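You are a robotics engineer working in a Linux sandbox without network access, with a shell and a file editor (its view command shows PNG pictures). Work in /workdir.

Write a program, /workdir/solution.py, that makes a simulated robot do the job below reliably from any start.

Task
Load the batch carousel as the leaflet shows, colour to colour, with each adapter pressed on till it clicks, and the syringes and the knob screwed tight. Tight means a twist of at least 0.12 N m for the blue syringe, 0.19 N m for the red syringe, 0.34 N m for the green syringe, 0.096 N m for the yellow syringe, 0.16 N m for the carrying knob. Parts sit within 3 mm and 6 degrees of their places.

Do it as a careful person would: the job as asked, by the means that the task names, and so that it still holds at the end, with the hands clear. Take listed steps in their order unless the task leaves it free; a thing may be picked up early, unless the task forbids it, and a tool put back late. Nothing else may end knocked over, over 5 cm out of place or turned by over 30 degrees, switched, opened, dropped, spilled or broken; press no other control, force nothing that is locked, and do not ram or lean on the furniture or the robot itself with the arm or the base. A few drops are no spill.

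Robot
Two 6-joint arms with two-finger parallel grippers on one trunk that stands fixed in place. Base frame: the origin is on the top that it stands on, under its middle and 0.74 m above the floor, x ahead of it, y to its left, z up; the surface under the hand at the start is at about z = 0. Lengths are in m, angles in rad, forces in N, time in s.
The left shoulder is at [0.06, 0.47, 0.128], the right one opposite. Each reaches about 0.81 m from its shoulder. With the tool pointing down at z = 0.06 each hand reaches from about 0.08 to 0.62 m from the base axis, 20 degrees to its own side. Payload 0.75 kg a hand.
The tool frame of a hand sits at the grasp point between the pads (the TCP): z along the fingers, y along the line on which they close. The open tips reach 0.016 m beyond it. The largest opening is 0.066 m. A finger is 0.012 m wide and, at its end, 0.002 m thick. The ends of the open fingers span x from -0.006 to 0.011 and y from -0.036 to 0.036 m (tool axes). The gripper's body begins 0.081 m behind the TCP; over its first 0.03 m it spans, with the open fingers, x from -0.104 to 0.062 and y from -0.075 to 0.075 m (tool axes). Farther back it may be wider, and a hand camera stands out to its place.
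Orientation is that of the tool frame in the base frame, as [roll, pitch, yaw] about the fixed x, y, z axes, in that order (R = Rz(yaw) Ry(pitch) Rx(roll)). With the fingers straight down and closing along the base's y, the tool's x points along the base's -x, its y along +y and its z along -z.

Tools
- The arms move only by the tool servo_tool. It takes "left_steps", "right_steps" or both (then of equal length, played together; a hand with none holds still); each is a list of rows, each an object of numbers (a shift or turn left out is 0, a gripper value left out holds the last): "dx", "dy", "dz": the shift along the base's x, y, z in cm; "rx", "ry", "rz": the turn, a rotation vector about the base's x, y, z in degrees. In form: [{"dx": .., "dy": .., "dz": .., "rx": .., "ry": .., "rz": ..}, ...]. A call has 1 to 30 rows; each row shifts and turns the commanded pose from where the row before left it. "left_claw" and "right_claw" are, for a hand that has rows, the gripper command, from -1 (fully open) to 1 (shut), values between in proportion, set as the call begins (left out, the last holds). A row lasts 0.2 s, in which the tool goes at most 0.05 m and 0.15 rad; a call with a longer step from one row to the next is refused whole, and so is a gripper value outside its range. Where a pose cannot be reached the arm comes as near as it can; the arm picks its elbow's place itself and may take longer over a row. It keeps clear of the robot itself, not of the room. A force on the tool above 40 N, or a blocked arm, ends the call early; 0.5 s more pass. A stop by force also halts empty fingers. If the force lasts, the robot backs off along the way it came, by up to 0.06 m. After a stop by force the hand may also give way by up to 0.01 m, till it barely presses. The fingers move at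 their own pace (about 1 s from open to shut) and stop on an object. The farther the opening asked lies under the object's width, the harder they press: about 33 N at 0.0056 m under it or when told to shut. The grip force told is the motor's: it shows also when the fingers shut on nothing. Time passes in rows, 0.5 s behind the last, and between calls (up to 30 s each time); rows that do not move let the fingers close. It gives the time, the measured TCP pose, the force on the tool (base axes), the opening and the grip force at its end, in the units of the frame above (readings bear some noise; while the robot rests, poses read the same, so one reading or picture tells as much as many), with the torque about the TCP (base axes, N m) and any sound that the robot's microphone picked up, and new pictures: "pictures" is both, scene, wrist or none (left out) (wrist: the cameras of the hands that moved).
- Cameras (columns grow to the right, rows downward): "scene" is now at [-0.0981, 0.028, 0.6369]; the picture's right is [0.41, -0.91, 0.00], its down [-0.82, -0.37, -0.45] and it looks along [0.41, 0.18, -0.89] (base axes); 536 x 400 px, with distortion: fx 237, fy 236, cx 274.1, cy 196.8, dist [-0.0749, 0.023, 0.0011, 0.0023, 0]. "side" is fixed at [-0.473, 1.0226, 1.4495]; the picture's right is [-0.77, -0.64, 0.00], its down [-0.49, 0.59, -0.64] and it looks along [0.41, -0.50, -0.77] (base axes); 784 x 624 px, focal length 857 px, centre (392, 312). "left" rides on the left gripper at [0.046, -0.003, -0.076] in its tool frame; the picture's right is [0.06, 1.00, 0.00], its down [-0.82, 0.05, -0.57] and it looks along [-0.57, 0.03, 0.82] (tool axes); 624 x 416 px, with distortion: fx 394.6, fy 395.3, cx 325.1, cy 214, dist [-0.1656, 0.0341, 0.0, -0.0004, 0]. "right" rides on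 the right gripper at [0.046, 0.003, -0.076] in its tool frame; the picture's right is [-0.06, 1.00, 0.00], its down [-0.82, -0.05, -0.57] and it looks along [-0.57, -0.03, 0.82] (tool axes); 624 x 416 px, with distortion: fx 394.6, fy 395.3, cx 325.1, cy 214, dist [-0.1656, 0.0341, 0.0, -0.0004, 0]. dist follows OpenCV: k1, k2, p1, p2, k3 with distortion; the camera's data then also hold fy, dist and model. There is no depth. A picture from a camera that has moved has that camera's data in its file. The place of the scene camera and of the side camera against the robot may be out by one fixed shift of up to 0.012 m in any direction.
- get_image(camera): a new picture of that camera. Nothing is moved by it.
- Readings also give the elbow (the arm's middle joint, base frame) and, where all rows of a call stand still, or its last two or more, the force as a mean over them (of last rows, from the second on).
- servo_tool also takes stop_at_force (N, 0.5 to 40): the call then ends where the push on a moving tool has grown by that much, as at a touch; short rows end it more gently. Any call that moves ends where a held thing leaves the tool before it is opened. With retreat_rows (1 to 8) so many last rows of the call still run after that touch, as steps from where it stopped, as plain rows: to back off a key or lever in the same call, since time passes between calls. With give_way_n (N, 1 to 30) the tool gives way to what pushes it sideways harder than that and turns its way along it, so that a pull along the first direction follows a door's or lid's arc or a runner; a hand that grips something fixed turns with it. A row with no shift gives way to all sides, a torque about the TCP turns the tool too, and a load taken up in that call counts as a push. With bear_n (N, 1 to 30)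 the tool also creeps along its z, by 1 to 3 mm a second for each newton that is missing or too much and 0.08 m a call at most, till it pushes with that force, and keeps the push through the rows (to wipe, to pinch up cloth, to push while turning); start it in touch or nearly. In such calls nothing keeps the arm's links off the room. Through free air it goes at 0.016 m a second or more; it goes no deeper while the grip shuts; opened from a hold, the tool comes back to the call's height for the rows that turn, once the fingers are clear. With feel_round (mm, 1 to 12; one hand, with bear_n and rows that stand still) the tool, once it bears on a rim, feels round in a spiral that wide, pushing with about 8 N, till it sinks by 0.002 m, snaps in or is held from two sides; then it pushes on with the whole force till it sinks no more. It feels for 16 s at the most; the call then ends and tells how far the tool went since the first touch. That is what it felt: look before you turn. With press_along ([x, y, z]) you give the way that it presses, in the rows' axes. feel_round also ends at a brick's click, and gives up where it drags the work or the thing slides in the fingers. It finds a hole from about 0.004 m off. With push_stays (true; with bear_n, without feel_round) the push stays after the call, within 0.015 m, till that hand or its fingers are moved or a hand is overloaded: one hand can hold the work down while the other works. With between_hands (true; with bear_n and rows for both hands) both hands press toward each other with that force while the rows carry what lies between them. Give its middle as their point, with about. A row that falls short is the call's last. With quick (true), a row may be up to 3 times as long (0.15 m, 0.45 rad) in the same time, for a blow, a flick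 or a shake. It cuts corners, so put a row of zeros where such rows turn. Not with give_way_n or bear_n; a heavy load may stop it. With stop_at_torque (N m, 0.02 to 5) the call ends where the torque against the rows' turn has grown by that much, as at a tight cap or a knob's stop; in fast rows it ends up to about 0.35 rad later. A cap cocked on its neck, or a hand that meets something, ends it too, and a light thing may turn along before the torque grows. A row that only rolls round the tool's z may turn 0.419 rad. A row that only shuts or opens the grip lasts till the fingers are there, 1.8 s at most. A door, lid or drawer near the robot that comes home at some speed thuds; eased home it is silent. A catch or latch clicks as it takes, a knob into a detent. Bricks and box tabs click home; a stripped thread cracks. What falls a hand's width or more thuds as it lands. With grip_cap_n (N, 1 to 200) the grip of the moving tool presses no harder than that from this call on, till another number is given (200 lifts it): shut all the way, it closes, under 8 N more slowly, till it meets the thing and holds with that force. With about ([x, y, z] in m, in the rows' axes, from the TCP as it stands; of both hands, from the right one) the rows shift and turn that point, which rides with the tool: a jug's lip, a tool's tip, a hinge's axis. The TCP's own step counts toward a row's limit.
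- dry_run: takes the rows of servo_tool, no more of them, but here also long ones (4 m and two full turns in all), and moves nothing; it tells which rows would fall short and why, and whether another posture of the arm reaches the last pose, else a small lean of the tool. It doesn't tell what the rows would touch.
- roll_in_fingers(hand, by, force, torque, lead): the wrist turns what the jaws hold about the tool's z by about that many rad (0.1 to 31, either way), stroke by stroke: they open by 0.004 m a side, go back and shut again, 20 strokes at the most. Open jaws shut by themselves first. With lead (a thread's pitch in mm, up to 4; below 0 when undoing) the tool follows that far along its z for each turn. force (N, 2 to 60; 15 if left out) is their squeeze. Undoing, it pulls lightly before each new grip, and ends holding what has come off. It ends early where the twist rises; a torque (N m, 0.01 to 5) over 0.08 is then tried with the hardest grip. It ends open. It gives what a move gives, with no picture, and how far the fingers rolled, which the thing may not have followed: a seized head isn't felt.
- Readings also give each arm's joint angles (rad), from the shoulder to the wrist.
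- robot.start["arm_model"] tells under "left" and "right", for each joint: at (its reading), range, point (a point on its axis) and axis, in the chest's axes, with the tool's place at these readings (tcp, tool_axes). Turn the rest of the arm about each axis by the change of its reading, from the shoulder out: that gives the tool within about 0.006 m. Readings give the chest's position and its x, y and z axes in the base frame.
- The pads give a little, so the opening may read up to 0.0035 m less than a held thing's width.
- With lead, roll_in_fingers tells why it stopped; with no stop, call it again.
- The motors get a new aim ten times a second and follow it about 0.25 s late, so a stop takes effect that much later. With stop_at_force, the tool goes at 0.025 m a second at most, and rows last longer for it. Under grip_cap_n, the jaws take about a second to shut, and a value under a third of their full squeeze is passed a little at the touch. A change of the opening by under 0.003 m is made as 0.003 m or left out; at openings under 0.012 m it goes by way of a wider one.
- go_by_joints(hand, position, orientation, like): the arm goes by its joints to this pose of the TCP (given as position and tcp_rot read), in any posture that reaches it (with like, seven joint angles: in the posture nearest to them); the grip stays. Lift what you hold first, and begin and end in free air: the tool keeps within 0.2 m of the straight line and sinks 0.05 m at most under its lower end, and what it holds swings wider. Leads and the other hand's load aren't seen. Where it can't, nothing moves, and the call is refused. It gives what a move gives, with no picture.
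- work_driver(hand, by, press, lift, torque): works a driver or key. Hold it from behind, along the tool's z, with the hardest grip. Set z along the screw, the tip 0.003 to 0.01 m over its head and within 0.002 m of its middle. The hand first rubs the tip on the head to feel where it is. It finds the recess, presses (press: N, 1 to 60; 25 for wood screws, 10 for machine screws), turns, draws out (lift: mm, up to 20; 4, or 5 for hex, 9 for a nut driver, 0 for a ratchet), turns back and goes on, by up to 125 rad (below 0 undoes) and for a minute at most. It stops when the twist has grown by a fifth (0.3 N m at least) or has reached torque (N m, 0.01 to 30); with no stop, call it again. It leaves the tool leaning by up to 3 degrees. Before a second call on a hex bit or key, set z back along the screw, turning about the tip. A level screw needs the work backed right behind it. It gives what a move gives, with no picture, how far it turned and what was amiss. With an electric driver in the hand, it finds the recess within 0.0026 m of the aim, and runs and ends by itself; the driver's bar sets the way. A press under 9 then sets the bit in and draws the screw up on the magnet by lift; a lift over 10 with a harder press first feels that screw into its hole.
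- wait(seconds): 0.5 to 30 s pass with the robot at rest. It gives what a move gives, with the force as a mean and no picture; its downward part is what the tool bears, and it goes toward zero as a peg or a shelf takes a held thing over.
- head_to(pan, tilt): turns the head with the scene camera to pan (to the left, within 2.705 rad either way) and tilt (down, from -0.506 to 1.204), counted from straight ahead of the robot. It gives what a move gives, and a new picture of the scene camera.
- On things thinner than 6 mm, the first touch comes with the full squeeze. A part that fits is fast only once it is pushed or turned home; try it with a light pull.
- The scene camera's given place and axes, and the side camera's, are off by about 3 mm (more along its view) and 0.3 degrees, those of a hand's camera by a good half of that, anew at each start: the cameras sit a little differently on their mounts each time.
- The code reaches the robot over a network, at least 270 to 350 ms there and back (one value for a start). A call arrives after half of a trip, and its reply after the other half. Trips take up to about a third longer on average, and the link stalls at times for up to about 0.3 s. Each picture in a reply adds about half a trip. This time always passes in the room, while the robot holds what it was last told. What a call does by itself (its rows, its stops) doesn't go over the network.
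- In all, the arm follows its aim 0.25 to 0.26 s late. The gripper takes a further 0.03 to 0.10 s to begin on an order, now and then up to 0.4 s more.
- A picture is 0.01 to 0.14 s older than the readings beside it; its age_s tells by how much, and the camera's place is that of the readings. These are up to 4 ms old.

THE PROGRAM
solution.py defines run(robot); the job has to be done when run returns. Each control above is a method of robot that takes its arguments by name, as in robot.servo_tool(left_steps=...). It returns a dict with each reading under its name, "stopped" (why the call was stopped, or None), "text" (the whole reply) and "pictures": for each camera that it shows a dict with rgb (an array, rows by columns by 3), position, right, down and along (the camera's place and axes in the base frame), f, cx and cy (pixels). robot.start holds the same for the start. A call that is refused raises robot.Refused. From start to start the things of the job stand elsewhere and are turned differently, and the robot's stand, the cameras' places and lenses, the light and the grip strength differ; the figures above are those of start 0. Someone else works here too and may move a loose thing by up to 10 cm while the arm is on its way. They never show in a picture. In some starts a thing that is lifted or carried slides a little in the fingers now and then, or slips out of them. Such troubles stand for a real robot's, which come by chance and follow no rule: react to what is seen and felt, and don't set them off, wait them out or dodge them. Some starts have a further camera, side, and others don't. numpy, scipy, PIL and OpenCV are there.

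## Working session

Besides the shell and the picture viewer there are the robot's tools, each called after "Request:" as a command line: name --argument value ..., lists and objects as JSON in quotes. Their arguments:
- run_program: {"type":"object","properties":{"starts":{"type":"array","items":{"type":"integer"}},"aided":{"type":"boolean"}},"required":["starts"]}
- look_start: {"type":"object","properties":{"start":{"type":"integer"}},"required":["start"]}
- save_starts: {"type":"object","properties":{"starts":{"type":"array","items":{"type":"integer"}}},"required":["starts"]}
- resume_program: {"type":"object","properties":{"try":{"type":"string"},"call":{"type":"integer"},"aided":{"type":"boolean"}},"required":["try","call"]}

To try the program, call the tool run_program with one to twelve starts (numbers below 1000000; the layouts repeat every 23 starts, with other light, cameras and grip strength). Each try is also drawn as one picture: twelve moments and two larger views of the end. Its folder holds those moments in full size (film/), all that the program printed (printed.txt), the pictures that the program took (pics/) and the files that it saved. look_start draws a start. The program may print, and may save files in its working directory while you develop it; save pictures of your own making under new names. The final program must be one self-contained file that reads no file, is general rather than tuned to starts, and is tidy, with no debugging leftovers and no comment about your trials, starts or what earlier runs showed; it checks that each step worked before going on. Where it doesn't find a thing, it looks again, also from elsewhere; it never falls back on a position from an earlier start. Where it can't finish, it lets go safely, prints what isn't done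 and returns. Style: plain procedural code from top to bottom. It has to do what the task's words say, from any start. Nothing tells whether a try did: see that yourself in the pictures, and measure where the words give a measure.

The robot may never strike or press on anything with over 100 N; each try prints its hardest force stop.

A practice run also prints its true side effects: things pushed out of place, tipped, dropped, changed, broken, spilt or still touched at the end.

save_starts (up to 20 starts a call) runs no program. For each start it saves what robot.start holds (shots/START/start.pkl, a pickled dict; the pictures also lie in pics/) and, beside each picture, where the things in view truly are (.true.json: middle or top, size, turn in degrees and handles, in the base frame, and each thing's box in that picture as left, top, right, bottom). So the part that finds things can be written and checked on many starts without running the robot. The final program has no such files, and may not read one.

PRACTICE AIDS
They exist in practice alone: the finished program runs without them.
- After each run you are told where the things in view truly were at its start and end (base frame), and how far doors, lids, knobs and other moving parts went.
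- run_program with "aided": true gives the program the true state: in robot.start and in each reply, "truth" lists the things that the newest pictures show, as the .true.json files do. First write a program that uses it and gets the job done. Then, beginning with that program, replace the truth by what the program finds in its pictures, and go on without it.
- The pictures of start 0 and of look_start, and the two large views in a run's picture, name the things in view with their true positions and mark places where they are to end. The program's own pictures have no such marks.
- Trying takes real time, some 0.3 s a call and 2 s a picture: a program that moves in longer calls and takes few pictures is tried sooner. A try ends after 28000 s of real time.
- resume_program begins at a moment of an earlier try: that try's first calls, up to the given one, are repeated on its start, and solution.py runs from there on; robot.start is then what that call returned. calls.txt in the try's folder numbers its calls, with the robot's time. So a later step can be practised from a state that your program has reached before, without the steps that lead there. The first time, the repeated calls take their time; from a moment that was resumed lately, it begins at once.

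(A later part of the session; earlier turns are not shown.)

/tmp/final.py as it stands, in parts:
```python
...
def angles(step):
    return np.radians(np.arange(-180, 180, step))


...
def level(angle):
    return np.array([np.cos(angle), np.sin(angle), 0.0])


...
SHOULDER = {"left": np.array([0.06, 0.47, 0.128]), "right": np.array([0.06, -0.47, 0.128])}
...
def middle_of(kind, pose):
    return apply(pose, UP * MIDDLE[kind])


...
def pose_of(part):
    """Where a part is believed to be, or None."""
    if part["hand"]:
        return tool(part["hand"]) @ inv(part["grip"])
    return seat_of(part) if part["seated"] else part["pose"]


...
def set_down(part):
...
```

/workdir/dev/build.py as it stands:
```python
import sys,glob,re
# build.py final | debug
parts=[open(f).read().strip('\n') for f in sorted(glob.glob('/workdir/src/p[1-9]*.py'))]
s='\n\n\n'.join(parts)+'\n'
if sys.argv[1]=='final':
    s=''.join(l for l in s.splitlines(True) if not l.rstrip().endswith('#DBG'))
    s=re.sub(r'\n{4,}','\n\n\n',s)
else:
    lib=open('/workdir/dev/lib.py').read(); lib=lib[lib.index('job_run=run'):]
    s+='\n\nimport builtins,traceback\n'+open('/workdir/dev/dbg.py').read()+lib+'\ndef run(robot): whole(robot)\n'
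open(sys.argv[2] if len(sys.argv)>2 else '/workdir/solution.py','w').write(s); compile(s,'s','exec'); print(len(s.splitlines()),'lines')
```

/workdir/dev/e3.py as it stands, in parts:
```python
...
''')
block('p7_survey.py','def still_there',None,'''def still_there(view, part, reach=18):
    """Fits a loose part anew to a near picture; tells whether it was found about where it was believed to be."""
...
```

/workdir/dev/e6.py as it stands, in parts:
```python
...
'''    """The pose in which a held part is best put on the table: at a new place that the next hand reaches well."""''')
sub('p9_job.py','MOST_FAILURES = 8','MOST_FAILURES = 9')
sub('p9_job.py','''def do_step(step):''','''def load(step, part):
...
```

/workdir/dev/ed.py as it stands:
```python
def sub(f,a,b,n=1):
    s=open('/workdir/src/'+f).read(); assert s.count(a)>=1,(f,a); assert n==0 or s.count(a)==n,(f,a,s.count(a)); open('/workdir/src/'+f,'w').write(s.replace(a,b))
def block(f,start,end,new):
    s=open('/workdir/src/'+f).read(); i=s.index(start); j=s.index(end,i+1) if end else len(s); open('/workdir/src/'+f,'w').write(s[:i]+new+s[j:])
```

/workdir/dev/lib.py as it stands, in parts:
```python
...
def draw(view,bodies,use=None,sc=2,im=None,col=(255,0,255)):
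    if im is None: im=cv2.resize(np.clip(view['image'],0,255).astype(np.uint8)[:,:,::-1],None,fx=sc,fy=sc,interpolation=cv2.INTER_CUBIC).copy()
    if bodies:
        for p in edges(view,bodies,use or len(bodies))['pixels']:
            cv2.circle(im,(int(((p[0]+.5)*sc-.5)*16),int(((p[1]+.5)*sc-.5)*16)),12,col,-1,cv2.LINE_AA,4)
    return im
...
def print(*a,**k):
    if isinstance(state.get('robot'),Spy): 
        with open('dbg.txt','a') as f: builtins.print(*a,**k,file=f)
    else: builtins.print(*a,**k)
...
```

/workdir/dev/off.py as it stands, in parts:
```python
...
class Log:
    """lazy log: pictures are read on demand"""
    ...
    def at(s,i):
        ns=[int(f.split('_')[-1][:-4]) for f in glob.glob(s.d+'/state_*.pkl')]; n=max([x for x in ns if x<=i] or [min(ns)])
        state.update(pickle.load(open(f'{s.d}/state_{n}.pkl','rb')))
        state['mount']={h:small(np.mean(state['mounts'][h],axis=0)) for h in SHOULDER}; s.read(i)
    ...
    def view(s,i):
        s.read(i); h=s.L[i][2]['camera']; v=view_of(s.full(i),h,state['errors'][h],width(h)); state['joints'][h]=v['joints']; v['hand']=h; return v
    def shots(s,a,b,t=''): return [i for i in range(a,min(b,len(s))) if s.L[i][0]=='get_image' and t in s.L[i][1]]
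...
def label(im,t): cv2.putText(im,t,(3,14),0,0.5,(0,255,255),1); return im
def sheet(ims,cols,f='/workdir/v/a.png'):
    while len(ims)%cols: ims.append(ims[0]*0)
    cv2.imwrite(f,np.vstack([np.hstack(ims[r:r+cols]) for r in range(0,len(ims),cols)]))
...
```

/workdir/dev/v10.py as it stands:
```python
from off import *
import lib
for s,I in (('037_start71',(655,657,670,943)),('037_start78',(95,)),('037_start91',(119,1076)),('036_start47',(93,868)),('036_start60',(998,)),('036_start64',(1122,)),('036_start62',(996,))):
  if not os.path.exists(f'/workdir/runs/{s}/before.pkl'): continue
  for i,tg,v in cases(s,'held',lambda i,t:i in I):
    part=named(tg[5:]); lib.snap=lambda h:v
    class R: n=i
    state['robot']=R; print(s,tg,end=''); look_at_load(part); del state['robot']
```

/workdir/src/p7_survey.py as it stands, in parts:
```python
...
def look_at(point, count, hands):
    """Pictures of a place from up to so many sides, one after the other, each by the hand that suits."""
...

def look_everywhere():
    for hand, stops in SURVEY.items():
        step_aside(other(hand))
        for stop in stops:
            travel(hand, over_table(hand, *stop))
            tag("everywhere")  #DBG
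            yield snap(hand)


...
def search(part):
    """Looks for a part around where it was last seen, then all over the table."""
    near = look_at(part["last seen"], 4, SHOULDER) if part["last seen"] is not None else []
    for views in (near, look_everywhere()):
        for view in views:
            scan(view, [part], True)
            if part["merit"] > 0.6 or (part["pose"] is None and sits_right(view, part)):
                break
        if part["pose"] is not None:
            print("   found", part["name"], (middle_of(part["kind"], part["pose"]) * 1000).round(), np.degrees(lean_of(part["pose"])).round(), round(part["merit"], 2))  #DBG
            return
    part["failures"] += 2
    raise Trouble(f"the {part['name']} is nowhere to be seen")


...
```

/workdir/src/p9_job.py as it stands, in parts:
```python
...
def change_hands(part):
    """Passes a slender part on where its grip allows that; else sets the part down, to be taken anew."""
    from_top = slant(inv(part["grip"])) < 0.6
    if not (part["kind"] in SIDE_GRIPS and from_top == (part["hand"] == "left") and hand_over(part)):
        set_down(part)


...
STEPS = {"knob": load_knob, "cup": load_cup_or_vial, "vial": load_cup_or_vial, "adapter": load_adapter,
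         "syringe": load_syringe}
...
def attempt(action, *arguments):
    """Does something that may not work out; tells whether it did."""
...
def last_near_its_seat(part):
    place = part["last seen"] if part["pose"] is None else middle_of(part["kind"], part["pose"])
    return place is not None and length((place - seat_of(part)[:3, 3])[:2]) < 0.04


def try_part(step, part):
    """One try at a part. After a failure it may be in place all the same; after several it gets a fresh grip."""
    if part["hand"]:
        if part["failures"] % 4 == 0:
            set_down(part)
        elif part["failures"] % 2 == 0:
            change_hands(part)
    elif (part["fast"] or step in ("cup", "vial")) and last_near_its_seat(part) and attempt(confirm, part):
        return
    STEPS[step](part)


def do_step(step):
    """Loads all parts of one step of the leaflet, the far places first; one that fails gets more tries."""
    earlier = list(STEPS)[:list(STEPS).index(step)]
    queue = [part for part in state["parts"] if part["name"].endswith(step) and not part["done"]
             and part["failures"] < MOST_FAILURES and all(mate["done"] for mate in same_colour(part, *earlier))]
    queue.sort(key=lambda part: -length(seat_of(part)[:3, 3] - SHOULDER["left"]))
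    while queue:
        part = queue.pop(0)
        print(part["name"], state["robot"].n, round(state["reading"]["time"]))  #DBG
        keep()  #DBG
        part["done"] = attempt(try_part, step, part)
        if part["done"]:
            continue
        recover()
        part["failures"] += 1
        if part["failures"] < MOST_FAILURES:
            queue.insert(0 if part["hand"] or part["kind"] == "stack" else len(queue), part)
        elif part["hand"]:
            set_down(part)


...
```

```bash
cd /workdir; sed -n '30,90p' runs/038_start106/dbg.txt | cut -c1-200 | grep -v -E "carousel \[|seated knob|detour" | head -24; cd dev; cat > v24.py <<'E'
from off import *
L=Log('038_start106'); L.at(70); ims=[]
for i in L.shots(66,125)[:12]: ims.append(label(cv2.resize(draw(L.view(i),[],sc=1),None,fx=.75,fy=.75),f'{i} {L[i][1]}'))
sheet(ims,4)
for i in range(72,79):
    r=L[i][3]; print(i,L[i][0],r.get('right_position'),r.get('right_width'),r.get('right_contact_force'),r.get('heard'))
E
python3 v24.py
```

```text
   found knob [496. -44.  14.] 84.0 0.55
   see knob [ 0.8  3.4 -0.9] 13.5 84.0 0.84 214
   pick right cost 0.82 slant 21.0 open 35 132
   see knob [-0.5 -0.4  1.3] 14.8 84.0 0.81 280
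   held [ 0.4 -1.8 -0.7  0.3  0.   0.3] 0.71 0.79 185 width 0.0183 143 185 181
   meet [261. -39. 170.] [54. 65.] 0.29 143
   held [-0.3 -0.3  0.5  0.2  0.5  0.2] 0.82 0.89 190 width 0.0177 146 190 195
   air [-1.   0.5  4.1 -0.6 -0.1 -0. ] 0.8 118
   air [ 0.   0.2  0.  -0.6 -0.4  0. ] 0.73 169
   held [-0.2 -0.4  0.5 -0.6  0.  -0. ] 0.76 0.77 137 width 0.0286 159 137 137
   held [-0.2  0.3 -0.6 -0.2 -0.3  0. ] 0.83 0.86 121 width 0.0286 161 121 120
   entered [0.5 0.2 9.2] [1.5, -1.3, 0.3] (0, 0)
   lowered [ 0.7 -0.   6.5] 0.1 [2.3, -3.8, 7.9]  165
   errs [1.4 1.  1.1 0.9 0.8]
   stroke [2.5, -2.9, 3.1] 0.0281
   stroke [1.6, -3.3, 5.7] 0.0279
   stroke [2.5, -2.5, 2.8] 0.0279
   stroke [2.1, -3.8, 4.0] 0.028
   stroke [-4.6, 5.4, -0.7] 0.0281
   stroke [-3.3, 4.0, 0.7] 0.0281
   stroke [-2.6, 3.1, 0.0] 0.0279
   bottomed 6 3.0 245
   twists [0.0, -0.04, 0.15, 0.24, 0.21, 0.26, 0.35] 0.0281 0.0317  263
green cup 268 749
72 servo_tool [0.5584, -0.0741, 0.0424] 0.0252 [2.5, 1.9, 0.6] None
73 servo_tool [0.5568, -0.0754, 0.0355] 0.0252 [2.0, -0.5, 0.4] None
74 get_image None None None None
75 servo_tool [0.5648, -0.0652, 0.0196] 0.0252 [-2.6, -1.6, 2.5] None
76 servo_tool [0.5649, -0.0656, 0.0194] 0.0163 [-11.2, -7.1, 1.6] None
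77 servo_tool [0.5653, -0.0656, 0.0727] 0.0 [0.6, 1.2, 1.2] None
78 wait [0.5652, -0.0656, 0.0726] 0.0 [1.9, 0.4, 0.4] None
```

View /workdir/v/a.png

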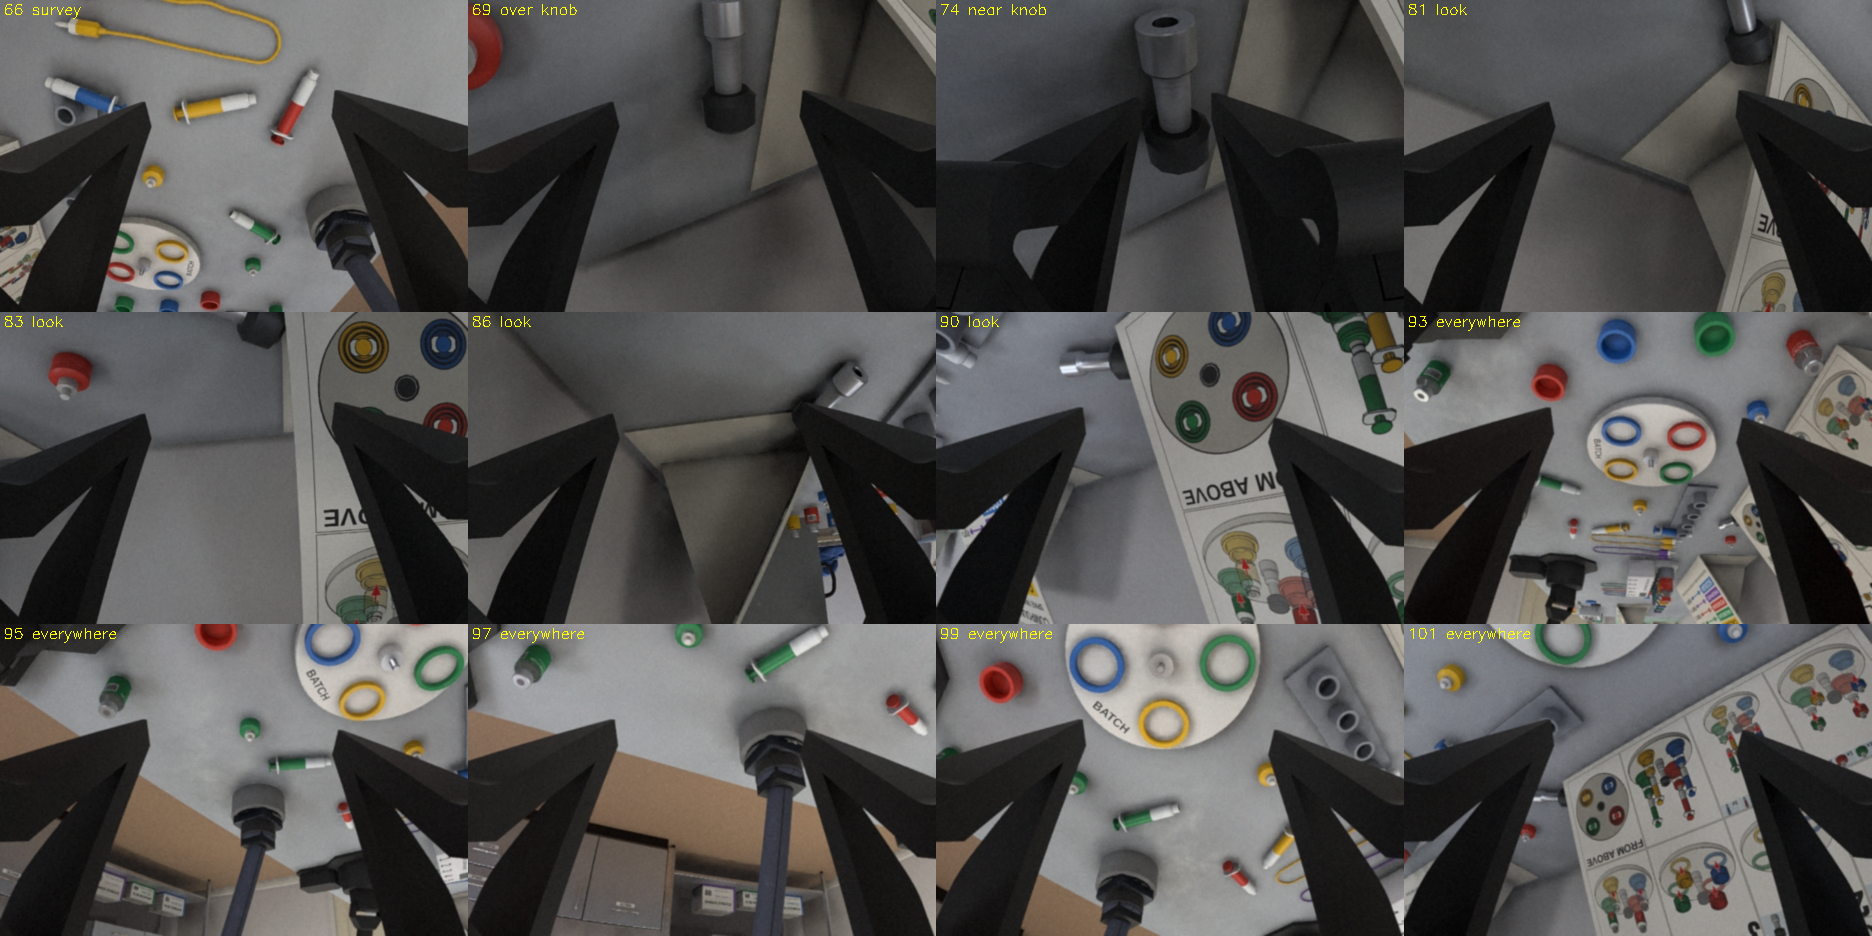

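```bash
cd /workdir/dev; python3 - <<'E'
from ed import *
sub('p7_survey.py','''def look_everywhere():''','''def look_around(point):
    """Pictures of a place, and then of its surroundings, into which a part may have rolled."""
    yield from look_at(point, 3, SHOULDER)
    for angle in angles(90):
        yield from look_at(point + 0.08 * level(angle), 1, SHOULDER)


def look_everywhere():''')
sub('p7_survey.py','''near = look_at(part["last seen"], 4, SHOULDER) if''','''near = look_around(part["last seen"]) if''')
sub('p9_job.py','''    place = part["last seen"] if part["pose"] is None else middle_of(part["kind"], part["pose"])''','''    place = part["last seen"] if pose_of(part) is None else middle_of(part["kind"], pose_of(part))''')
block('p9_job.py','def try_part(step, part):','def do_step','''def try_part(step, part):
    """One try at a part. After a failure it may be in place all the same; after several it gets a fresh grip."""
    if not part["hand"]:
        if (part["fast"] or step in ("cup", "vial")) and last_near_its_seat(part) and attempt(confirm, part):
            return
    elif part["failures"] % 2 == 0 and not (step == "adapter" and part["fast"]):
        if part["failures"] % 4 == 0:
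            set_down(part)
        else:
            change_hands(part)
    STEPS[step](part)


''')
E
python3 v10.py | cut -c1-130; cd ..; python3 dev/build.py final /tmp/final.py; python3 dev/names.py /tmp/final.py | grep -v shadows; python3 dev/build.py debug; rm -rf runs/02* runs/01* runs/00* 2>/dev/null
```

```text
037_start71 held yellow syringe   held [-6.4  1.  -1.  -4.2 -0.4 -0.1] 0.05 0.77 164 width 0.0152 655 164 164
037_start71 held yellow syringe   held [-6.3  1.1 -1.1 -4.2 -0.5 -0.1] 0.07 0.82 116 width 0.0152 657 129 116
037_start71 held yellow syringe   held [-4.6  1.1 -3.2 -4.2 -2.3 -0. ] 0.1 0.74 108 width 0.0148 670 118 108
037_start71 held green syringe   held [ 1.4  0.6 -0.2 -0.6  3.   0. ] 0.53 0.74 172 width 0.0156 943 167 172
037_start78 held knob   held [ 1.   0.3  0.3 -0.2  0.1 -0. ] 0.65 0.94 134 width 0.029 95 134 95
037_start91 held knob   held [-0.6  0.   0.7 -0.3 -0.1 -0. ] 0.67 0.89 112 width 0.0277 119 112 96
037_start91 held blue syringe   held [-4.3  0.   1.7 -0.2  3.6  0. ] 0.34 0.64 180 width 0.0156 1076 158 180
036_start47 held knob   held [ 0.4  0.5  1.2 -0.1  3.9  0. ] 0.68 0.9 136 width 0.028 93 131 136
036_start47 held yellow syringe   held [ 0.   1.4  6.9  0.3 45.6  0.7] 0.1 0.83 179 width 0.015 868 339 179
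036_start60 held blue syringe   held [-4.9  0.9  2.9 -0.3  6.1  0. ] 0.44 0.64 205 width 0.0164 998 174 205
036_start64 held blue syringe   held [-0.1 -0.   0.3  0.   0.  -0. ] 0.59 0.67 152 width 0.0155 1122 152 138
036_start62 held red syringe   held [-0.7 -0.7  3.6  0.  17.6  0.2] 0.14 0.7 288 width 0.0155 996 301 288
2025 lines
unused set()
long lines 0
2148 lines
```

Request:
run_program --starts '[117,118,119,121,124,125,126,130,132,133,135,137]'

```text
start 117: the program ran to its end; ended at 2559 s after 1089 calls; force stops 0; side effects: none; picture: runs/039_start117/film.png
truly, at the start (base frame, m): batch carousel middle [0.291, 0.214, 0.024], turned 0.0 degrees; blue vial cup middle [0.144, 0.292, 0.012], turned 76.0 degrees; blue vial middle [0.385, 0.446, 0.029], turned 59.0 degrees; red vial cup middle [0.208, 0.436, 0.012], turned 79.0 degrees; red vial middle [0.313, 0.481, 0.029], turned 42.0 degrees; green vial cup middle [0.157, 0.367, 0.012], turned 147.0 degrees; green vial middle [0.443, 0.152, 0.029], turned 117.0 degrees; yellow vial cup middle [0.137, 0.216, 0.012], turned -172.0 degrees; yellow vial middle [0.07, 0.227, 0.029], turned 56.0 degrees; blue vial adapter middle [0.39, -0.144, 0.015], turned 98.0 degrees; blue syringe middle [0.31, -0.085, 0.009], turned -36.0 degrees; red vial adapter middle [0.138, 0.146, 0.015], turned 116.0 degrees; red syringe middle [0.53, -0.135, 0.009], turned -81.0 degrees; green vial adapter middle [0.257, 0.005, 0.015], turned 168.0 degrees; green syringe middle [0.153, -0.063, 0.009], turned -14.0 degrees; yellow vial adapter middle [0.144, 0.054, 0.015], turned -111.0 degrees
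truly, at the end (base frame, m): batch carousel middle [0.291, 0.214, 0.024], turned 0.0 degrees; blue vial cup middle [0.245, 0.167, 0.03], turned 176.0 degrees; blue vial middle [0.245, 0.166, 0.052], turned 20.0 degrees; red vial cup middle [0.245, 0.26, 0.03], turned 41.0 degrees; red vial middle [0.245, 0.26, 0.052], turned 166.0 degrees; green vial cup middle [0.339, 0.26, 0.03], turned 57.0 degrees; green vial middle [0.339, 0.259, 0.052], turned 122.0 degrees; yellow vial cup middle [0.339, 0.166, 0.03], turned 60.0 degrees; yellow vial middle [0.338, 0.166, 0.052], turned 19.0 degrees; blue vial adapter middle [0.245, 0.166, 0.085], turned 163.0 degrees; blue syringe middle [0.245, 0.166, 0.142], turned -145.0 degrees; red vial adapter middle [0.245, 0.26, 0.085], turned -17.0 degrees; red syringe middle [0.245, 0.26, 0.142], turned 133.0 degrees; green vial adapter middle [0.339, 0.259, 0.085], turned -172.0 degrees; green syringe middle [0.338, 0.26, 0.142], turned -129.0 degrees; yellow vial adapter middle [0.338, 0.166, 0.085], turned -164.0 degrees
left over [] cpu 281 MB 219 troubles ['804 the green syringe has moved']

start 118: the program ran to its end; ended at 2431 s after 1082 calls; force stops 0; side effects: none; picture: runs/039_start118/film.png
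truly, at the start (base frame, m): batch carousel middle [0.386, 0.284, 0.024], turned 172.0 degrees; blue vial cup middle [0.393, 0.543, 0.012], turned 26.0 degrees; blue vial middle [0.199, 0.425, 0.029], turned 95.0 degrees; red vial cup middle [0.216, 0.255, 0.012], turned 173.0 degrees; red vial middle [0.13, 0.287, 0.029], turned 147.0 degrees; green vial cup middle [0.588, 0.53, 0.012], turned -178.0 degrees; green vial middle [0.352, 0.47, 0.029], turned -65.0 degrees; yellow vial cup middle [0.25, 0.494, 0.012], turned -121.0 degrees; yellow vial middle [0.475, 0.466, 0.029], turned -61.0 degrees; blue vial adapter middle [0.315, 0.092, 0.015], turned 18.0 degrees; blue syringe middle [0.394, -0.06, 0.009], turned 41.0 degrees; red vial adapter middle [0.371, -0.117, 0.015], turned -95.0 degrees; red syringe middle [0.335, -0.031, 0.009], turned -177.0 degrees; green vial adapter middle [0.263, 0.041, 0.015], turned -158.0 degrees; green syringe middle [0.234, -0.073, 0.009], turned 44.0 degrees; yellow vial adapter middle [0.082, 0.069, 0.015], turned 138.0 degrees
truly, at the end (base frame, m): batch carousel middle [0.386, 0.284, 0.024], turned 172.0 degrees; blue vial cup middle [0.438, 0.324, 0.03], turned -50.0 degrees; blue vial middle [0.438, 0.324, 0.052], turned 66.0 degrees; red vial cup middle [0.426, 0.231, 0.03], turned -43.0 degrees; red vial middle [0.426, 0.231, 0.052], turned -85.0 degrees; green vial cup middle [0.333, 0.244, 0.03], turned -13.0 degrees; green vial middle [0.334, 0.243, 0.052], turned -158.0 degrees; yellow vial cup middle [0.346, 0.336, 0.03], turned -175.0 degrees; yellow vial middle [0.345, 0.336, 0.052], turned 74.0 degrees; blue vial adapter middle [0.438, 0.325, 0.086], turned 35.0 degrees; blue syringe middle [0.436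, 0.326, 0.142], turned -123.0 degrees; red vial adapter middle [0.426, 0.231, 0.085], turned -27.0 degrees; red syringe middle [0.425, 0.232, 0.142], turned 94.0 degrees; green vial adapter middle [0.334, 0.243, 0.085], turned 172.0 degrees; green syringe middle [0.334, 0.244, 0.142], turned 32.0 degrees; yellow vial adapter middle [0.345, 0.336, 0.085], turned 29.0 degrees
left over [] cpu 182 MB 182 troubles ['95 the right arm was stopped: stopped in row 7 (right hand): the held ']

start 119: the program ran to its end; ended at 2224 s after 968 calls; force stops 0; side effects: none; picture: runs/039_start119/film.png
truly, at the start (base frame, m): batch carousel middle [0.204, 0.183, 0.024], turned -173.0 degrees; blue vial cup middle [0.258, 0.34, 0.012], turned 30.0 degrees; blue vial middle [0.352, 0.164, 0.029], turned -103.0 degrees; red vial cup middle [0.36, 0.268, 0.012], turned 161.0 degrees; red vial middle [0.227, 0.433, 0.029], turned 171.0 degrees; green vial cup middle [0.406, 0.435, 0.012], turned -37.0 degrees; green vial middle [0.471, 0.466, 0.029], turned -107.0 degrees; yellow vial cup middle [0.187, 0.345, 0.012], turned -7.0 degrees; yellow vial middle [0.351, 0.37, 0.029], turned -120.0 degrees; blue vial adapter middle [0.587, -0.091, 0.015], turned -73.0 degrees; blue syringe middle [0.432, 0.263, 0.009], turned 19.0 degrees; red vial adapter middle [0.352, 0.097, 0.015], turned -37.0 degrees; red syringe middle [0.303, -0.075, 0.009], turned -68.0 degrees; green vial adapter middle [0.141, -0.008, 0.015], turned 4.0 degrees; green syringe middle [0.417, 0.125, 0.012], turned -178.0 degrees; yellow vial adapter middle [0.355, -0.144, 0.015], turned 173.0 degrees
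truly, at the end (base frame, m): batch carousel middle [0.204, 0.182, 0.024], turned -173.0 degrees; blue vial cup middle [0.246, 0.234, 0.03], turned -66.0 degrees; blue vial middle [0.245, 0.234, 0.052], turned -54.0 degrees; red vial cup middle [0.256, 0.141, 0.03], turned -3.0 degrees; red vial middle [0.257, 0.14, 0.052], turned 66.0 degrees; green vial cup middle [0.164, 0.13, 0.03], turned 24.0 degrees; green vial middle [0.165, 0.129, 0.052], turned -77.0 degrees; yellow vial cup middle [0.152, 0.224, 0.03], turned 0.0 degrees; yellow vial middle [0.152, 0.223, 0.052], turned 53.0 degrees; blue vial adapter middle [0.245, 0.234, 0.085], turned 20.0 degrees; blue syringe middle [0.245, 0.235, 0.142], turned -123.0 degrees; red vial adapter middle [0.257, 0.141, 0.085], turned -97.0 degrees; red syringe middle [0.256, 0.141, 0.142], turned 175.0 degrees; green vial adapter middle [0.164, 0.13, 0.085], turned 61.0 degrees; green syringe middle [0.164, 0.13, 0.142], turned 44.0 degrees; yellow vial adapter middle [0.152, 0.223, 0.085], turned 87.0 degrees
left over [] cpu 187 MB 195 troubles []

start 121: the program ran to its end; ended at 2380 s after 1008 calls; force stops 0; side effects: none; picture: runs/039_start121/film.png
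truly, at the start (base frame, m): batch carousel middle [0.29, 0.24, 0.024], turned -90.0 degrees; blue vial cup middle [0.34, 0.404, 0.012], turned 160.0 degrees; blue vial middle [0.425, 0.303, 0.029], turned -162.0 degrees; red vial cup middle [0.162, 0.095, 0.012], turned 49.0 degrees; red vial middle [0.483, 0.521, 0.029], turned 45.0 degrees; green vial cup middle [0.41, 0.504, 0.012], turned -99.0 degrees; green vial middle [0.249, 0.506, 0.029], turned 56.0 degrees; yellow vial cup middle [0.216, 0.441, 0.012], turned -11.0 degrees; yellow vial middle [0.446, 0.185, 0.029], turned 15.0 degrees; blue vial adapter middle [0.145, 0.264, 0.015], turned 99.0 degrees; blue syringe middle [0.51, -0.029, 0.009], turned 25.0 degrees; red vial adapter middle [0.251, -0.042, 0.015], turned -79.0 degrees; red syringe middle [0.163, -0.072, 0.009], turned -60.0 degrees; green vial adapter middle [0.304, 0.092, 0.015], turned 95.0 degrees; green syringe middle [0.337, -0.034, 0.009], turned -25.0 degrees; yellow vial adapter middle [0.207, 0.025, 0.015], turned -103.0 degrees
truly, at the end (base frame, m): batch carousel middle [0.29, 0.24, 0.024], turned -90.0 degrees; blue vial cup middle [0.244, 0.286, 0.03], turned 131.0 degrees; blue vial middle [0.244, 0.286, 0.052], turned 17.0 degrees; red vial cup middle [0.336, 0.286, 0.03], turned -7.0 degrees; red vial middle [0.337, 0.287, 0.052], turned 92.0 degrees; green vial cup middle [0.336, 0.193, 0.03], turned 73.0 degrees; green vial middle [0.336, 0.192, 0.052], turned -96.0 degrees; yellow vial cup middle [0.244, 0.193, 0.03], turned 27.0 degrees; yellow vial middle [0.244, 0.193, 0.052], turned 32.0 degrees; blue vial adapter middle [0.244, 0.286, 0.085], turned -28.0 degrees; blue syringe middle [0.244, 0.286,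 0.142], turned -45.0 degrees; red vial adapter middle [0.337, 0.287, 0.085], turned -19.0 degrees; red syringe middle [0.335, 0.287, 0.142], turned -127.0 degrees; green vial adapter middle [0.336, 0.192, 0.085], turned 30.0 degrees; green syringe middle [0.335, 0.192, 0.142], turned 179.0 degrees; yellow vial adapter middle [0.244, 0.193, 0.085], turned -68.0 degrees
left over [] cpu 184 MB 188 troubles ['802 the left hand does not see the red syringe in the right hand']

start 124: the program ran to its end; ended at 2642 s after 1105 calls; force stops 0; side effects: none; picture: runs/039_start124/film.png
truly, at the start (base frame, m): batch carousel middle [0.29, 0.19, 0.024], turned -90.0 degrees; blue vial cup middle [0.21, 0.434, 0.012], turned -89.0 degrees; blue vial middle [0.404, 0.367, 0.029], turned 179.0 degrees; red vial cup middle [0.02, 0.317, 0.012], turned 154.0 degrees; red vial middle [0.515, 0.451, 0.029], turned 178.0 degrees; green vial cup middle [0.44, 0.302, 0.012], turned 55.0 degrees; green vial middle [0.32, 0.343, 0.029], turned 11.0 degrees; yellow vial cup middle [0.29, 0.47, 0.012], turned -78.0 degrees; yellow vial middle [0.256, 0.351, 0.029], turned 68.0 degrees; blue vial adapter middle [0.111, 0.252, 0.015], turned -75.0 degrees; blue syringe middle [0.159, -0.038, 0.009], turned -161.0 degrees; red vial adapter middle [0.434, 0.173, 0.015], turned -85.0 degrees; red syringe middle [0.492, -0.08, 0.009], turned -30.0 degrees; green vial adapter middle [0.327, 0.019, 0.015], turned 108.0 degrees; green syringe middle [0.466, 0.081, 0.012], turned -75.0 degrees; yellow vial adapter middle [0.15, 0.03, 0.015], turned -62.0 degrees
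truly, at the end (base frame, m): batch carousel middle [0.29, 0.19, 0.024], turned -90.0 degrees; blue vial cup middle [0.244, 0.237, 0.03], turned -142.0 degrees; blue vial middle [0.245, 0.237, 0.052], turned -24.0 degrees; red vial cup middle [0.337, 0.235, 0.03], turned 111.0 degrees; red vial middle [0.337, 0.235, 0.052], turned -96.0 degrees; green vial cup middle [0.335, 0.143, 0.03], turned -110.0 degrees; green vial middle [0.335, 0.143, 0.052], turned -99.0 degrees; yellow vial cup middle [0.242, 0.143, 0.03], turned -66.0 degrees; yellow vial middle [0.243, 0.142, 0.052], turned 57.0 degrees; blue vial adapter middle [0.245, 0.237, 0.085], turned 142.0 degrees; blue syringe middle [0.245, 0.237, 0.142], turned 128.0 degrees; red vial adapter middle [0.336, 0.235, 0.085], turned -47.0 degrees; red syringe middle [0.336, 0.235, 0.142], turned 60.0 degrees; green vial adapter middle [0.335, 0.143, 0.085], turned 28.0 degrees; green syringe middle [0.334, 0.143, 0.142], turned 175.0 degrees; yellow vial adapter middle [0.243, 0.142, 0.085], turned -29.0 degrees
left over [] cpu 212 MB 189 troubles ['408 the red vial could not be approached']

start 125: the program ran to its end; ended at 2417 s after 1041 calls; force stops 0; side effects: none; picture: runs/039_start125/film.png
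truly, at the start (base frame, m): batch carousel middle [0.357, 0.205, 0.024], turned -92.0 degrees; blue vial cup middle [0.5, 0.232, 0.012], turned -177.0 degrees; blue vial middle [0.243, 0.389, 0.029], turned 107.0 degrees; red vial cup middle [0.362, 0.383, 0.012], turned 17.0 degrees; red vial middle [0.493, 0.482, 0.029], turned 173.0 degrees; green vial cup middle [0.188, 0.453, 0.012], turned -110.0 degrees; green vial middle [0.156, 0.309, 0.029], turned 38.0 degrees; yellow vial cup middle [0.18, 0.19, 0.012], turned -16.0 degrees; yellow vial middle [0.481, 0.396, 0.029], turned 2.0 degrees; blue vial adapter middle [0.199, 0.061, 0.015], turned -36.0 degrees; blue syringe middle [0.338, -0.115, 0.009], turned 40.0 degrees; red vial adapter middle [0.146, 0.126, 0.015], turned 68.0 degrees; red syringe middle [0.457, -0.1, 0.016], turned -134.0 degrees; green vial adapter middle [0.259, -0.017, 0.015], turned 131.0 degrees; green syringe middle [0.59, -0.099, 0.009], turned 43.0 degrees; yellow vial adapter middle [0.256, -0.111, 0.015], turned -74.0 degrees
truly, at the end (base frame, m): batch carousel middle [0.356, 0.205, 0.024], turned -92.0 degrees; blue vial cup middle [0.31, 0.254, 0.03], turned 172.0 degrees; blue vial middle [0.311, 0.253, 0.052], turned -81.0 degrees; red vial cup middle [0.405, 0.249, 0.03], turned -124.0 degrees; red vial middle [0.405, 0.249, 0.052], turned 59.0 degrees; green vial cup middle [0.401, 0.157, 0.03], turned -10.0 degrees; green vial middle [0.401, 0.157, 0.052], turned 157.0 degrees; yellow vial cup middle [0.308, 0.16, 0.03], turned 83.0 degrees; yellow vial middle [0.309, 0.16, 0.052], turned -73.0 degrees; blue vial adapter middle [0.311, 0.253, 0.085], turned -165.0 degrees; blue syringe middle [0.311, 0.253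, 0.142], turned 143.0 degrees; red vial adapter middle [0.405, 0.249, 0.085], turned 98.0 degrees; red syringe middle [0.404, 0.249, 0.142], turned 48.0 degrees; green vial adapter middle [0.401, 0.157, 0.085], turned -110.0 degrees; green syringe middle [0.4, 0.158, 0.142], turned 100.0 degrees; yellow vial adapter middle [0.309, 0.16, 0.085], turned -55.0 degrees
left over [] cpu 193 MB 184 troubles ['419 the red vial could not be approached']

start 126: the program ran to its end; ended at 2405 s after 1028 calls; force stops 0; side effects: none; picture: runs/039_start126/film.png
truly, at the start (base frame, m): batch carousel middle [0.278, 0.189, 0.024], turned 90.0 degrees; blue vial cup middle [0.413, 0.352, 0.012], turned 24.0 degrees; blue vial middle [0.453, 0.457, 0.029], turned -26.0 degrees; red vial cup middle [0.275, 0.019, 0.012], turned -52.0 degrees; red vial middle [0.233, 0.368, 0.029], turned 131.0 degrees; green vial cup middle [0.114, 0.308, 0.012], turned 56.0 degrees; green vial middle [0.316, 0.376, 0.029], turned 87.0 degrees; yellow vial cup middle [0.215, 0.445, 0.012], turned 40.0 degrees; yellow vial middle [0.049, 0.262, 0.029], turned 19.0 degrees; blue vial adapter middle [0.157, -0.129, 0.015], turned -9.0 degrees; blue syringe middle [0.171, -0.003, 0.009], turned 30.0 degrees; red vial adapter middle [0.229, -0.122, 0.015], turned -39.0 degrees; red syringe middle [0.438, 0.182, 0.009], turned -144.0 degrees; green vial adapter middle [0.347, -0.096, 0.015], turned 34.0 degrees; green syringe middle [0.099, 0.138, 0.009], turned 81.0 degrees; yellow vial adapter middle [0.309, 0.326, 0.015], turned -20.0 degrees
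truly, at the end (base frame, m): batch carousel middle [0.274, 0.189, 0.024], turned 88.0 degrees; blue vial cup middle [0.319, 0.14, 0.03], turned -142.0 degrees; blue vial middle [0.319, 0.141, 0.052], turned -166.0 degrees; red vial cup middle [0.226, 0.143, 0.03], turned 22.0 degrees; red vial middle [0.226, 0.143, 0.052], turned 103.0 degrees; green vial cup middle [0.229, 0.238, 0.03], turned 64.0 degrees; green vial middle [0.229, 0.237, 0.052], turned -129.0 degrees; yellow vial cup middle [0.322, 0.234, 0.03], turned -72.0 degrees; yellow vial middle [0.323, 0.234, 0.052], turned 117.0 degrees; blue vial adapter middle [0.319, 0.141, 0.085], turned -45.0 degrees; blue syringe middle [0.318, 0.142, 0.142], turned 172.0 degrees; red vial adapter middle [0.226, 0.143, 0.085], turned -29.0 degrees; red syringe middle [0.226, 0.144, 0.142], turned 30.0 degrees; green vial adapter middle [0.229, 0.238, 0.085], turned -68.0 degrees; green syringe middle [0.229, 0.238, 0.142], turned 128.0 degrees; yellow vial adapter middle [0.323, 0.234, 0.085], turned 7.0 degrees
left over [] cpu 189 MB 183 troubles ['641 the red syringe has moved']

start 130: the program ran to its end; ended at 2664 s after 1170 calls; force stops 0; side effects: none; picture: runs/039_start130/film.png
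truly, at the start (base frame, m): batch carousel middle [0.309, 0.209, 0.024], turned -94.0 degrees; blue vial cup middle [0.176, 0.388, 0.012], turned 155.0 degrees; blue vial middle [0.397, 0.381, 0.029], turned 59.0 degrees; red vial cup middle [0.553, 0.463, 0.012], turned -70.0 degrees; red vial middle [0.477, 0.285, 0.029], turned -34.0 degrees; green vial cup middle [0.389, 0.446, 0.012], turned -88.0 degrees; green vial middle [0.282, 0.38, 0.029], turned 171.0 degrees; yellow vial cup middle [0.308, 0.473, 0.012], turned 161.0 degrees; yellow vial middle [0.486, 0.222, 0.029], turned -53.0 degrees; blue vial adapter middle [0.414, -0.15, 0.015], turned 12.0 degrees; blue syringe middle [0.539, -0.193, 0.009], turned 111.0 degrees; red vial adapter middle [0.35, -0.153, 0.015], turned 159.0 degrees; red syringe middle [0.322, 0.047, 0.009], turned -46.0 degrees; green vial adapter middle [0.214, -0.003, 0.015], turned -49.0 degrees; green syringe middle [0.262, -0.079, 0.009], turned 129.0 degrees; yellow vial adapter middle [0.161, 0.134, 0.015], turned -169.0 degrees
truly, at the end (base frame, m): batch carousel middle [0.309, 0.209, 0.024], turned -94.0 degrees; blue vial cup middle [0.266, 0.259, 0.03], turned 129.0 degrees; blue vial middle [0.266, 0.258, 0.052], turned -136.0 degrees; red vial cup middle [0.36, 0.251, 0.03], turned -116.0 degrees; red vial middle [0.36, 0.251, 0.052], turned -31.0 degrees; green vial cup middle [0.352, 0.158, 0.03], turned 41.0 degrees; green vial middle [0.353, 0.158, 0.052], turned -41.0 degrees; yellow vial cup middle [0.259, 0.165, 0.03], turned -171.0 degrees; yellow vial middle [0.26, 0.164, 0.052], turned -93.0 degrees; blue vial adapter middle [0.266, 0.258, 0.085], turned -97.0 degrees; blue syringe middle [0.266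, 0.258, 0.142], turned 133.0 degrees; red vial adapter middle [0.36, 0.251, 0.085], turned -123.0 degrees; red syringe middle [0.36, 0.251, 0.142], turned 51.0 degrees; green vial adapter middle [0.353, 0.158, 0.085], turned 72.0 degrees; green syringe middle [0.352, 0.159, 0.142], turned 90.0 degrees; yellow vial adapter middle [0.26, 0.165, 0.085], turned -158.0 degrees
left over [] cpu 199 MB 181 troubles []

start 132: the program ran to its end; ended at 2433 s after 1039 calls; force stops 0; side effects: none; picture: runs/039_start132/film.png
truly, at the start (base frame, m): batch carousel middle [0.362, 0.224, 0.024], turned -1.0 degrees; blue vial cup middle [0.302, 0.377, 0.012], turned 177.0 degrees; blue vial middle [0.208, 0.292, 0.029], turned -136.0 degrees; red vial cup middle [0.311, 0.444, 0.012], turned -176.0 degrees; red vial middle [0.399, 0.378, 0.029], turned -111.0 degrees; green vial cup middle [0.107, 0.296, 0.012], turned 111.0 degrees; green vial middle [0.367, 0.479, 0.029], turned 105.0 degrees; yellow vial cup middle [0.193, 0.216, 0.012], turned -76.0 degrees; yellow vial middle [0.237, 0.366, 0.029], turned -150.0 degrees; blue vial adapter middle [0.579, -0.101, 0.015], turned 72.0 degrees; blue syringe middle [0.358, 0.036, 0.012], turned 123.0 degrees; red vial adapter middle [0.327, -0.076, 0.015], turned -158.0 degrees; red syringe middle [0.148, -0.041, 0.009], turned -47.0 degrees; green vial adapter middle [0.302, -0.002, 0.015], turned 68.0 degrees; green syringe middle [0.348, -0.033, 0.009], turned -81.0 degrees; yellow vial adapter middle [0.176, 0.098, 0.015], turned 169.0 degrees
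truly, at the end (base frame, m): batch carousel middle [0.36, 0.225, 0.024], turned -2.0 degrees; blue vial cup middle [0.313, 0.179, 0.03], turned -115.0 degrees; blue vial middle [0.313, 0.179, 0.052], turned -150.0 degrees; red vial cup middle [0.315, 0.272, 0.03], turned 138.0 degrees; red vial middle [0.315, 0.272, 0.052], turned 52.0 degrees; green vial cup middle [0.407, 0.27, 0.03], turned 63.0 degrees; green vial middle [0.408, 0.27, 0.052], turned 117.0 degrees; yellow vial cup middle [0.406, 0.177, 0.03], turned 81.0 degrees; yellow vial middle [0.406, 0.177, 0.052], turned -69.0 degrees; blue vial adapter middle [0.313, 0.179, 0.085], turned 82.0 degrees; blue syringe middle [0.313, 0.18, 0.142], turned -145.0 degrees; red vial adapter middle [0.315, 0.272, 0.085], turned 70.0 degrees; red syringe middle [0.314, 0.273, 0.142], turned 146.0 degrees; green vial adapter middle [0.407, 0.27, 0.085], turned 87.0 degrees; green syringe middle [0.407, 0.27, 0.142], turned -129.0 degrees; yellow vial adapter middle [0.406, 0.177, 0.085], turned -49.0 degrees
left over [] cpu 185 MB 183 troubles []

start 133: the program ran to its end; ended at 3400 s after 1671 calls; force stops 0; side effects: tc syringe blue is still touched; picture: runs/039_start133/film.png
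truly, at the start (base frame, m): batch carousel middle [0.34, 0.19, 0.024], turned -90.0 degrees; blue vial cup middle [0.367, 0.043, 0.012], turned -54.0 degrees; blue vial middle [0.247, 0.497, 0.029], turned 140.0 degrees; red vial cup middle [0.177, 0.223, 0.012], turned -149.0 degrees; red vial middle [0.488, 0.466, 0.029], turned -53.0 degrees; green vial cup middle [0.448, 0.367, 0.012], turned 61.0 degrees; green vial middle [0.383, 0.469, 0.029], turned 99.0 degrees; yellow vial cup middle [0.2, 0.383, 0.012], turned -122.0 degrees; yellow vial middle [0.338, 0.362, 0.029], turned -72.0 degrees; blue vial adapter middle [0.482, 0.266, 0.015], turned -35.0 degrees; blue syringe middle [0.376, -0.121, 0.009], turned -52.0 degrees; red vial adapter middle [0.48, 0.175, 0.015], turned -97.0 degrees; red syringe middle [0.243, -0.047, 0.009], turned -82.0 degrees; green vial adapter middle [0.236, -0.157, 0.015], turned 16.0 degrees; green syringe middle [0.55, -0.185, 0.009], turned 56.0 degrees; yellow vial adapter middle [0.266, 0.349, 0.015], turned -134.0 degrees
truly, at the end (base frame, m): batch carousel middle [0.337, 0.19, 0.024], turned -92.0 degrees; blue vial cup middle [0.291, 0.239, 0.03], turned -44.0 degrees; blue vial middle [0.234, -0.152, 0.22], turned 66.0 degrees; red vial cup middle [0.385, 0.235, 0.03], turned 136.0 degrees; red vial middle [0.386, 0.234, 0.052], turned -18.0 degrees; green vial cup middle [0.101, 0.236, 0.012], turned 140.0 degrees; green vial middle [0.383, 0.469, 0.029], turned 99.0 degrees; yellow vial cup middle [0.289, 0.145, 0.03], turned -62.0 degrees; yellow vial middle [0.289, 0.145, 0.052], turned -83.0 degrees; blue vial adapter middle [0.239, -0.123, 0.237], turned -55.0 degrees; blue syringe middle [0.248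, -0.074, 0.264], turned -65.0 degrees; red vial adapter middle [0.385, 0.234, 0.085], turned -90.0 degrees; red syringe middle [0.384, 0.235, 0.142], turned -117.0 degrees; green vial adapter middle [0.236, -0.157, 0.015], turned 16.0 degrees; green syringe middle [0.55, -0.185, 0.009], turned 56.0 degrees; yellow vial adapter middle [0.289, 0.146, 0.085], turned -143.0 degrees
nd, 0)
    ~~~~~~~~~~~^^^^^^^^^
  File "solution.py", line 638, in set_fingers
    ask("servo_tool", **{hand + "_steps": [{}], hand + "_claw": claw}, pictures="none")
    ~~~^^^^^^^^^^^^^^^^^^^^^^^^^^^^^^^^^^^^^^^^^^^^^^^^^^^^^^^^^^^^^^^^^^^^^^^^^^^^^^^^
  File "solution.py", line 2133, in ask
    if state['reading'].get('time',0)>state.get('longest',3400): raise KeyError('too long')
                                                                 ^^^^^^^^^^^^^^^^^^^^^^^^^^
KeyError: 'too long'

left over ['green cup', 'green vial', 'green adapter', 'green syringe', 'blue syringe'] cpu 212 MB 182 troubles ['229 the green cup has moved', '318 the left hand did not get hold of the green cup', '328 the green cup is not seen in its place', '485 the green cup could not be gripped as needed', '613 the green cup could not be gripped as needed', '733 the green cup could not be gripped as needed', '860 the green cup could not be gripped as needed', '982 the green cup could not be gripped as needed', '1106 the green cup could not be gripped as needed', '1231 the green cup could not be gripped as needed']

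start 135: the program ran to its end; ended at 2314 s after 1001 calls; force stops 0; side effects: none; picture: runs/039_start135/film.png
truly, at the start (base frame, m): batch carousel middle [0.259, 0.149, 0.024], turned 1.0 degrees; blue vial cup middle [0.313, 0.376, 0.012], turned -143.0 degrees; blue vial middle [0.217, 0.32, 0.029], turned -177.0 degrees; red vial cup middle [0.241, 0.391, 0.012], turned 161.0 degrees; red vial middle [0.39, 0.43, 0.029], turned -46.0 degrees; green vial cup middle [0.273, 0.476, 0.012], turned -28.0 degrees; green vial middle [0.533, 0.487, 0.029], turned 74.0 degrees; yellow vial cup middle [0.442, 0.152, 0.012], turned 16.0 degrees; yellow vial middle [0.402, 0.285, 0.029], turned -43.0 degrees; blue vial adapter middle [0.38, -0.148, 0.015], turned 45.0 degrees; blue syringe middle [0.295, -0.132, 0.009], turned 78.0 degrees; red vial adapter middle [0.316, -0.108, 0.015], turned -86.0 degrees; red syringe middle [0.513, -0.126, 0.009], turned 133.0 degrees; green vial adapter middle [0.336, 0.004, 0.015], turned -56.0 degrees; green syringe middle [0.166, -0.108, 0.009], turned -143.0 degrees; yellow vial adapter middle [0.279, -0.012, 0.015], turned 13.0 degrees
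truly, at the end (base frame, m): batch carousel middle [0.259, 0.149, 0.024], turned 0.0 degrees; blue vial cup middle [0.213, 0.101, 0.03], turned -122.0 degrees; blue vial middle [0.214, 0.101, 0.052], turned -156.0 degrees; red vial cup middle [0.213, 0.195, 0.03], turned 115.0 degrees; red vial middle [0.214, 0.195, 0.052], turned 124.0 degrees; green vial cup middle [0.306, 0.196, 0.03], turned -131.0 degrees; green vial middle [0.306, 0.195, 0.052], turned -25.0 degrees; yellow vial cup middle [0.307, 0.103, 0.03], turned -122.0 degrees; yellow vial middle [0.307, 0.102, 0.052], turned -145.0 degrees; blue vial adapter middle [0.214, 0.101, 0.085], turned 125.0 degrees; blue syringe middle [0.214, 0.102, 0.142], turned 38.0 degrees; red vial adapter middle [0.214, 0.195, 0.085], turned -139.0 degrees; red syringe middle [0.213, 0.195, 0.142], turned 120.0 degrees; green vial adapter middle [0.305, 0.195, 0.085], turned -12.0 degrees; green syringe middle [0.305, 0.196, 0.142], turned -129.0 degrees; yellow vial adapter middle [0.307, 0.102, 0.085], turned -59.0 degrees
left over [] cpu 188 MB 201 troubles []

start 137: the program ran to its end; ended at 2279 s after 978 calls; force stops 0; side effects: none; picture: runs/039_start137/film.png
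truly, at the start (base frame, m): batch carousel middle [0.29, 0.19, 0.024], turned -90.0 degrees; blue vial cup middle [0.034, 0.333, 0.012], turned 79.0 degrees; blue vial middle [0.215, 0.41, 0.029], turned -115.0 degrees; red vial cup middle [0.195, 0.34, 0.012], turned -83.0 degrees; red vial middle [0.105, 0.25, 0.029], turned 108.0 degrees; green vial cup middle [0.398, 0.44, 0.012], turned 164.0 degrees; green vial middle [0.399, 0.359, 0.029], turned 78.0 degrees; yellow vial cup middle [0.294, 0.477, 0.012], turned 105.0 degrees; yellow vial middle [0.443, 0.132, 0.029], turned 19.0 degrees; blue vial adapter middle [0.083, 0.028, 0.015], turned 37.0 degrees; blue syringe middle [0.382, -0.062, 0.011], turned 163.0 degrees; red vial adapter middle [0.106, -0.071, 0.015], turned 135.0 degrees; red syringe middle [0.395, -0.108, 0.013], turned 158.0 degrees; green vial adapter middle [0.179, 0.003, 0.015], turned -11.0 degrees; green syringe middle [0.444, 0.224, 0.009], turned 156.0 degrees; yellow vial adapter middle [0.146, 0.061, 0.015], turned -136.0 degrees
truly, at the end (base frame, m): batch carousel middle [0.29, 0.19, 0.024], turned -90.0 degrees; blue vial cup middle [0.244, 0.237, 0.03], turned 150.0 degrees; blue vial middle [0.244, 0.237, 0.052], turned 41.0 degrees; red vial cup middle [0.338, 0.237, 0.03], turned 169.0 degrees; red vial middle [0.338, 0.237, 0.052], turned 167.0 degrees; green vial cup middle [0.337, 0.144, 0.03], turned -26.0 degrees; green vial middle [0.337, 0.143, 0.052], turned -133.0 degrees; yellow vial cup middle [0.243, 0.144, 0.03], turned 121.0 degrees; yellow vial middle [0.244, 0.143, 0.052], turned 22.0 degrees; blue vial adapter middle [0.244, 0.238, 0.085], turned -168.0 degrees; blue syringe middle [0.244,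 0.238, 0.142], turned 129.0 degrees; red vial adapter middle [0.338, 0.237, 0.085], turned -139.0 degrees; red syringe middle [0.337, 0.238, 0.142], turned 60.0 degrees; green vial adapter middle [0.337, 0.143, 0.085], turned -78.0 degrees; green syringe middle [0.336, 0.144, 0.142], turned 175.0 degrees; yellow vial adapter middle [0.244, 0.143, 0.085], turned -103.0 degrees
left over [] cpu 191 MB 189 troubles []
```

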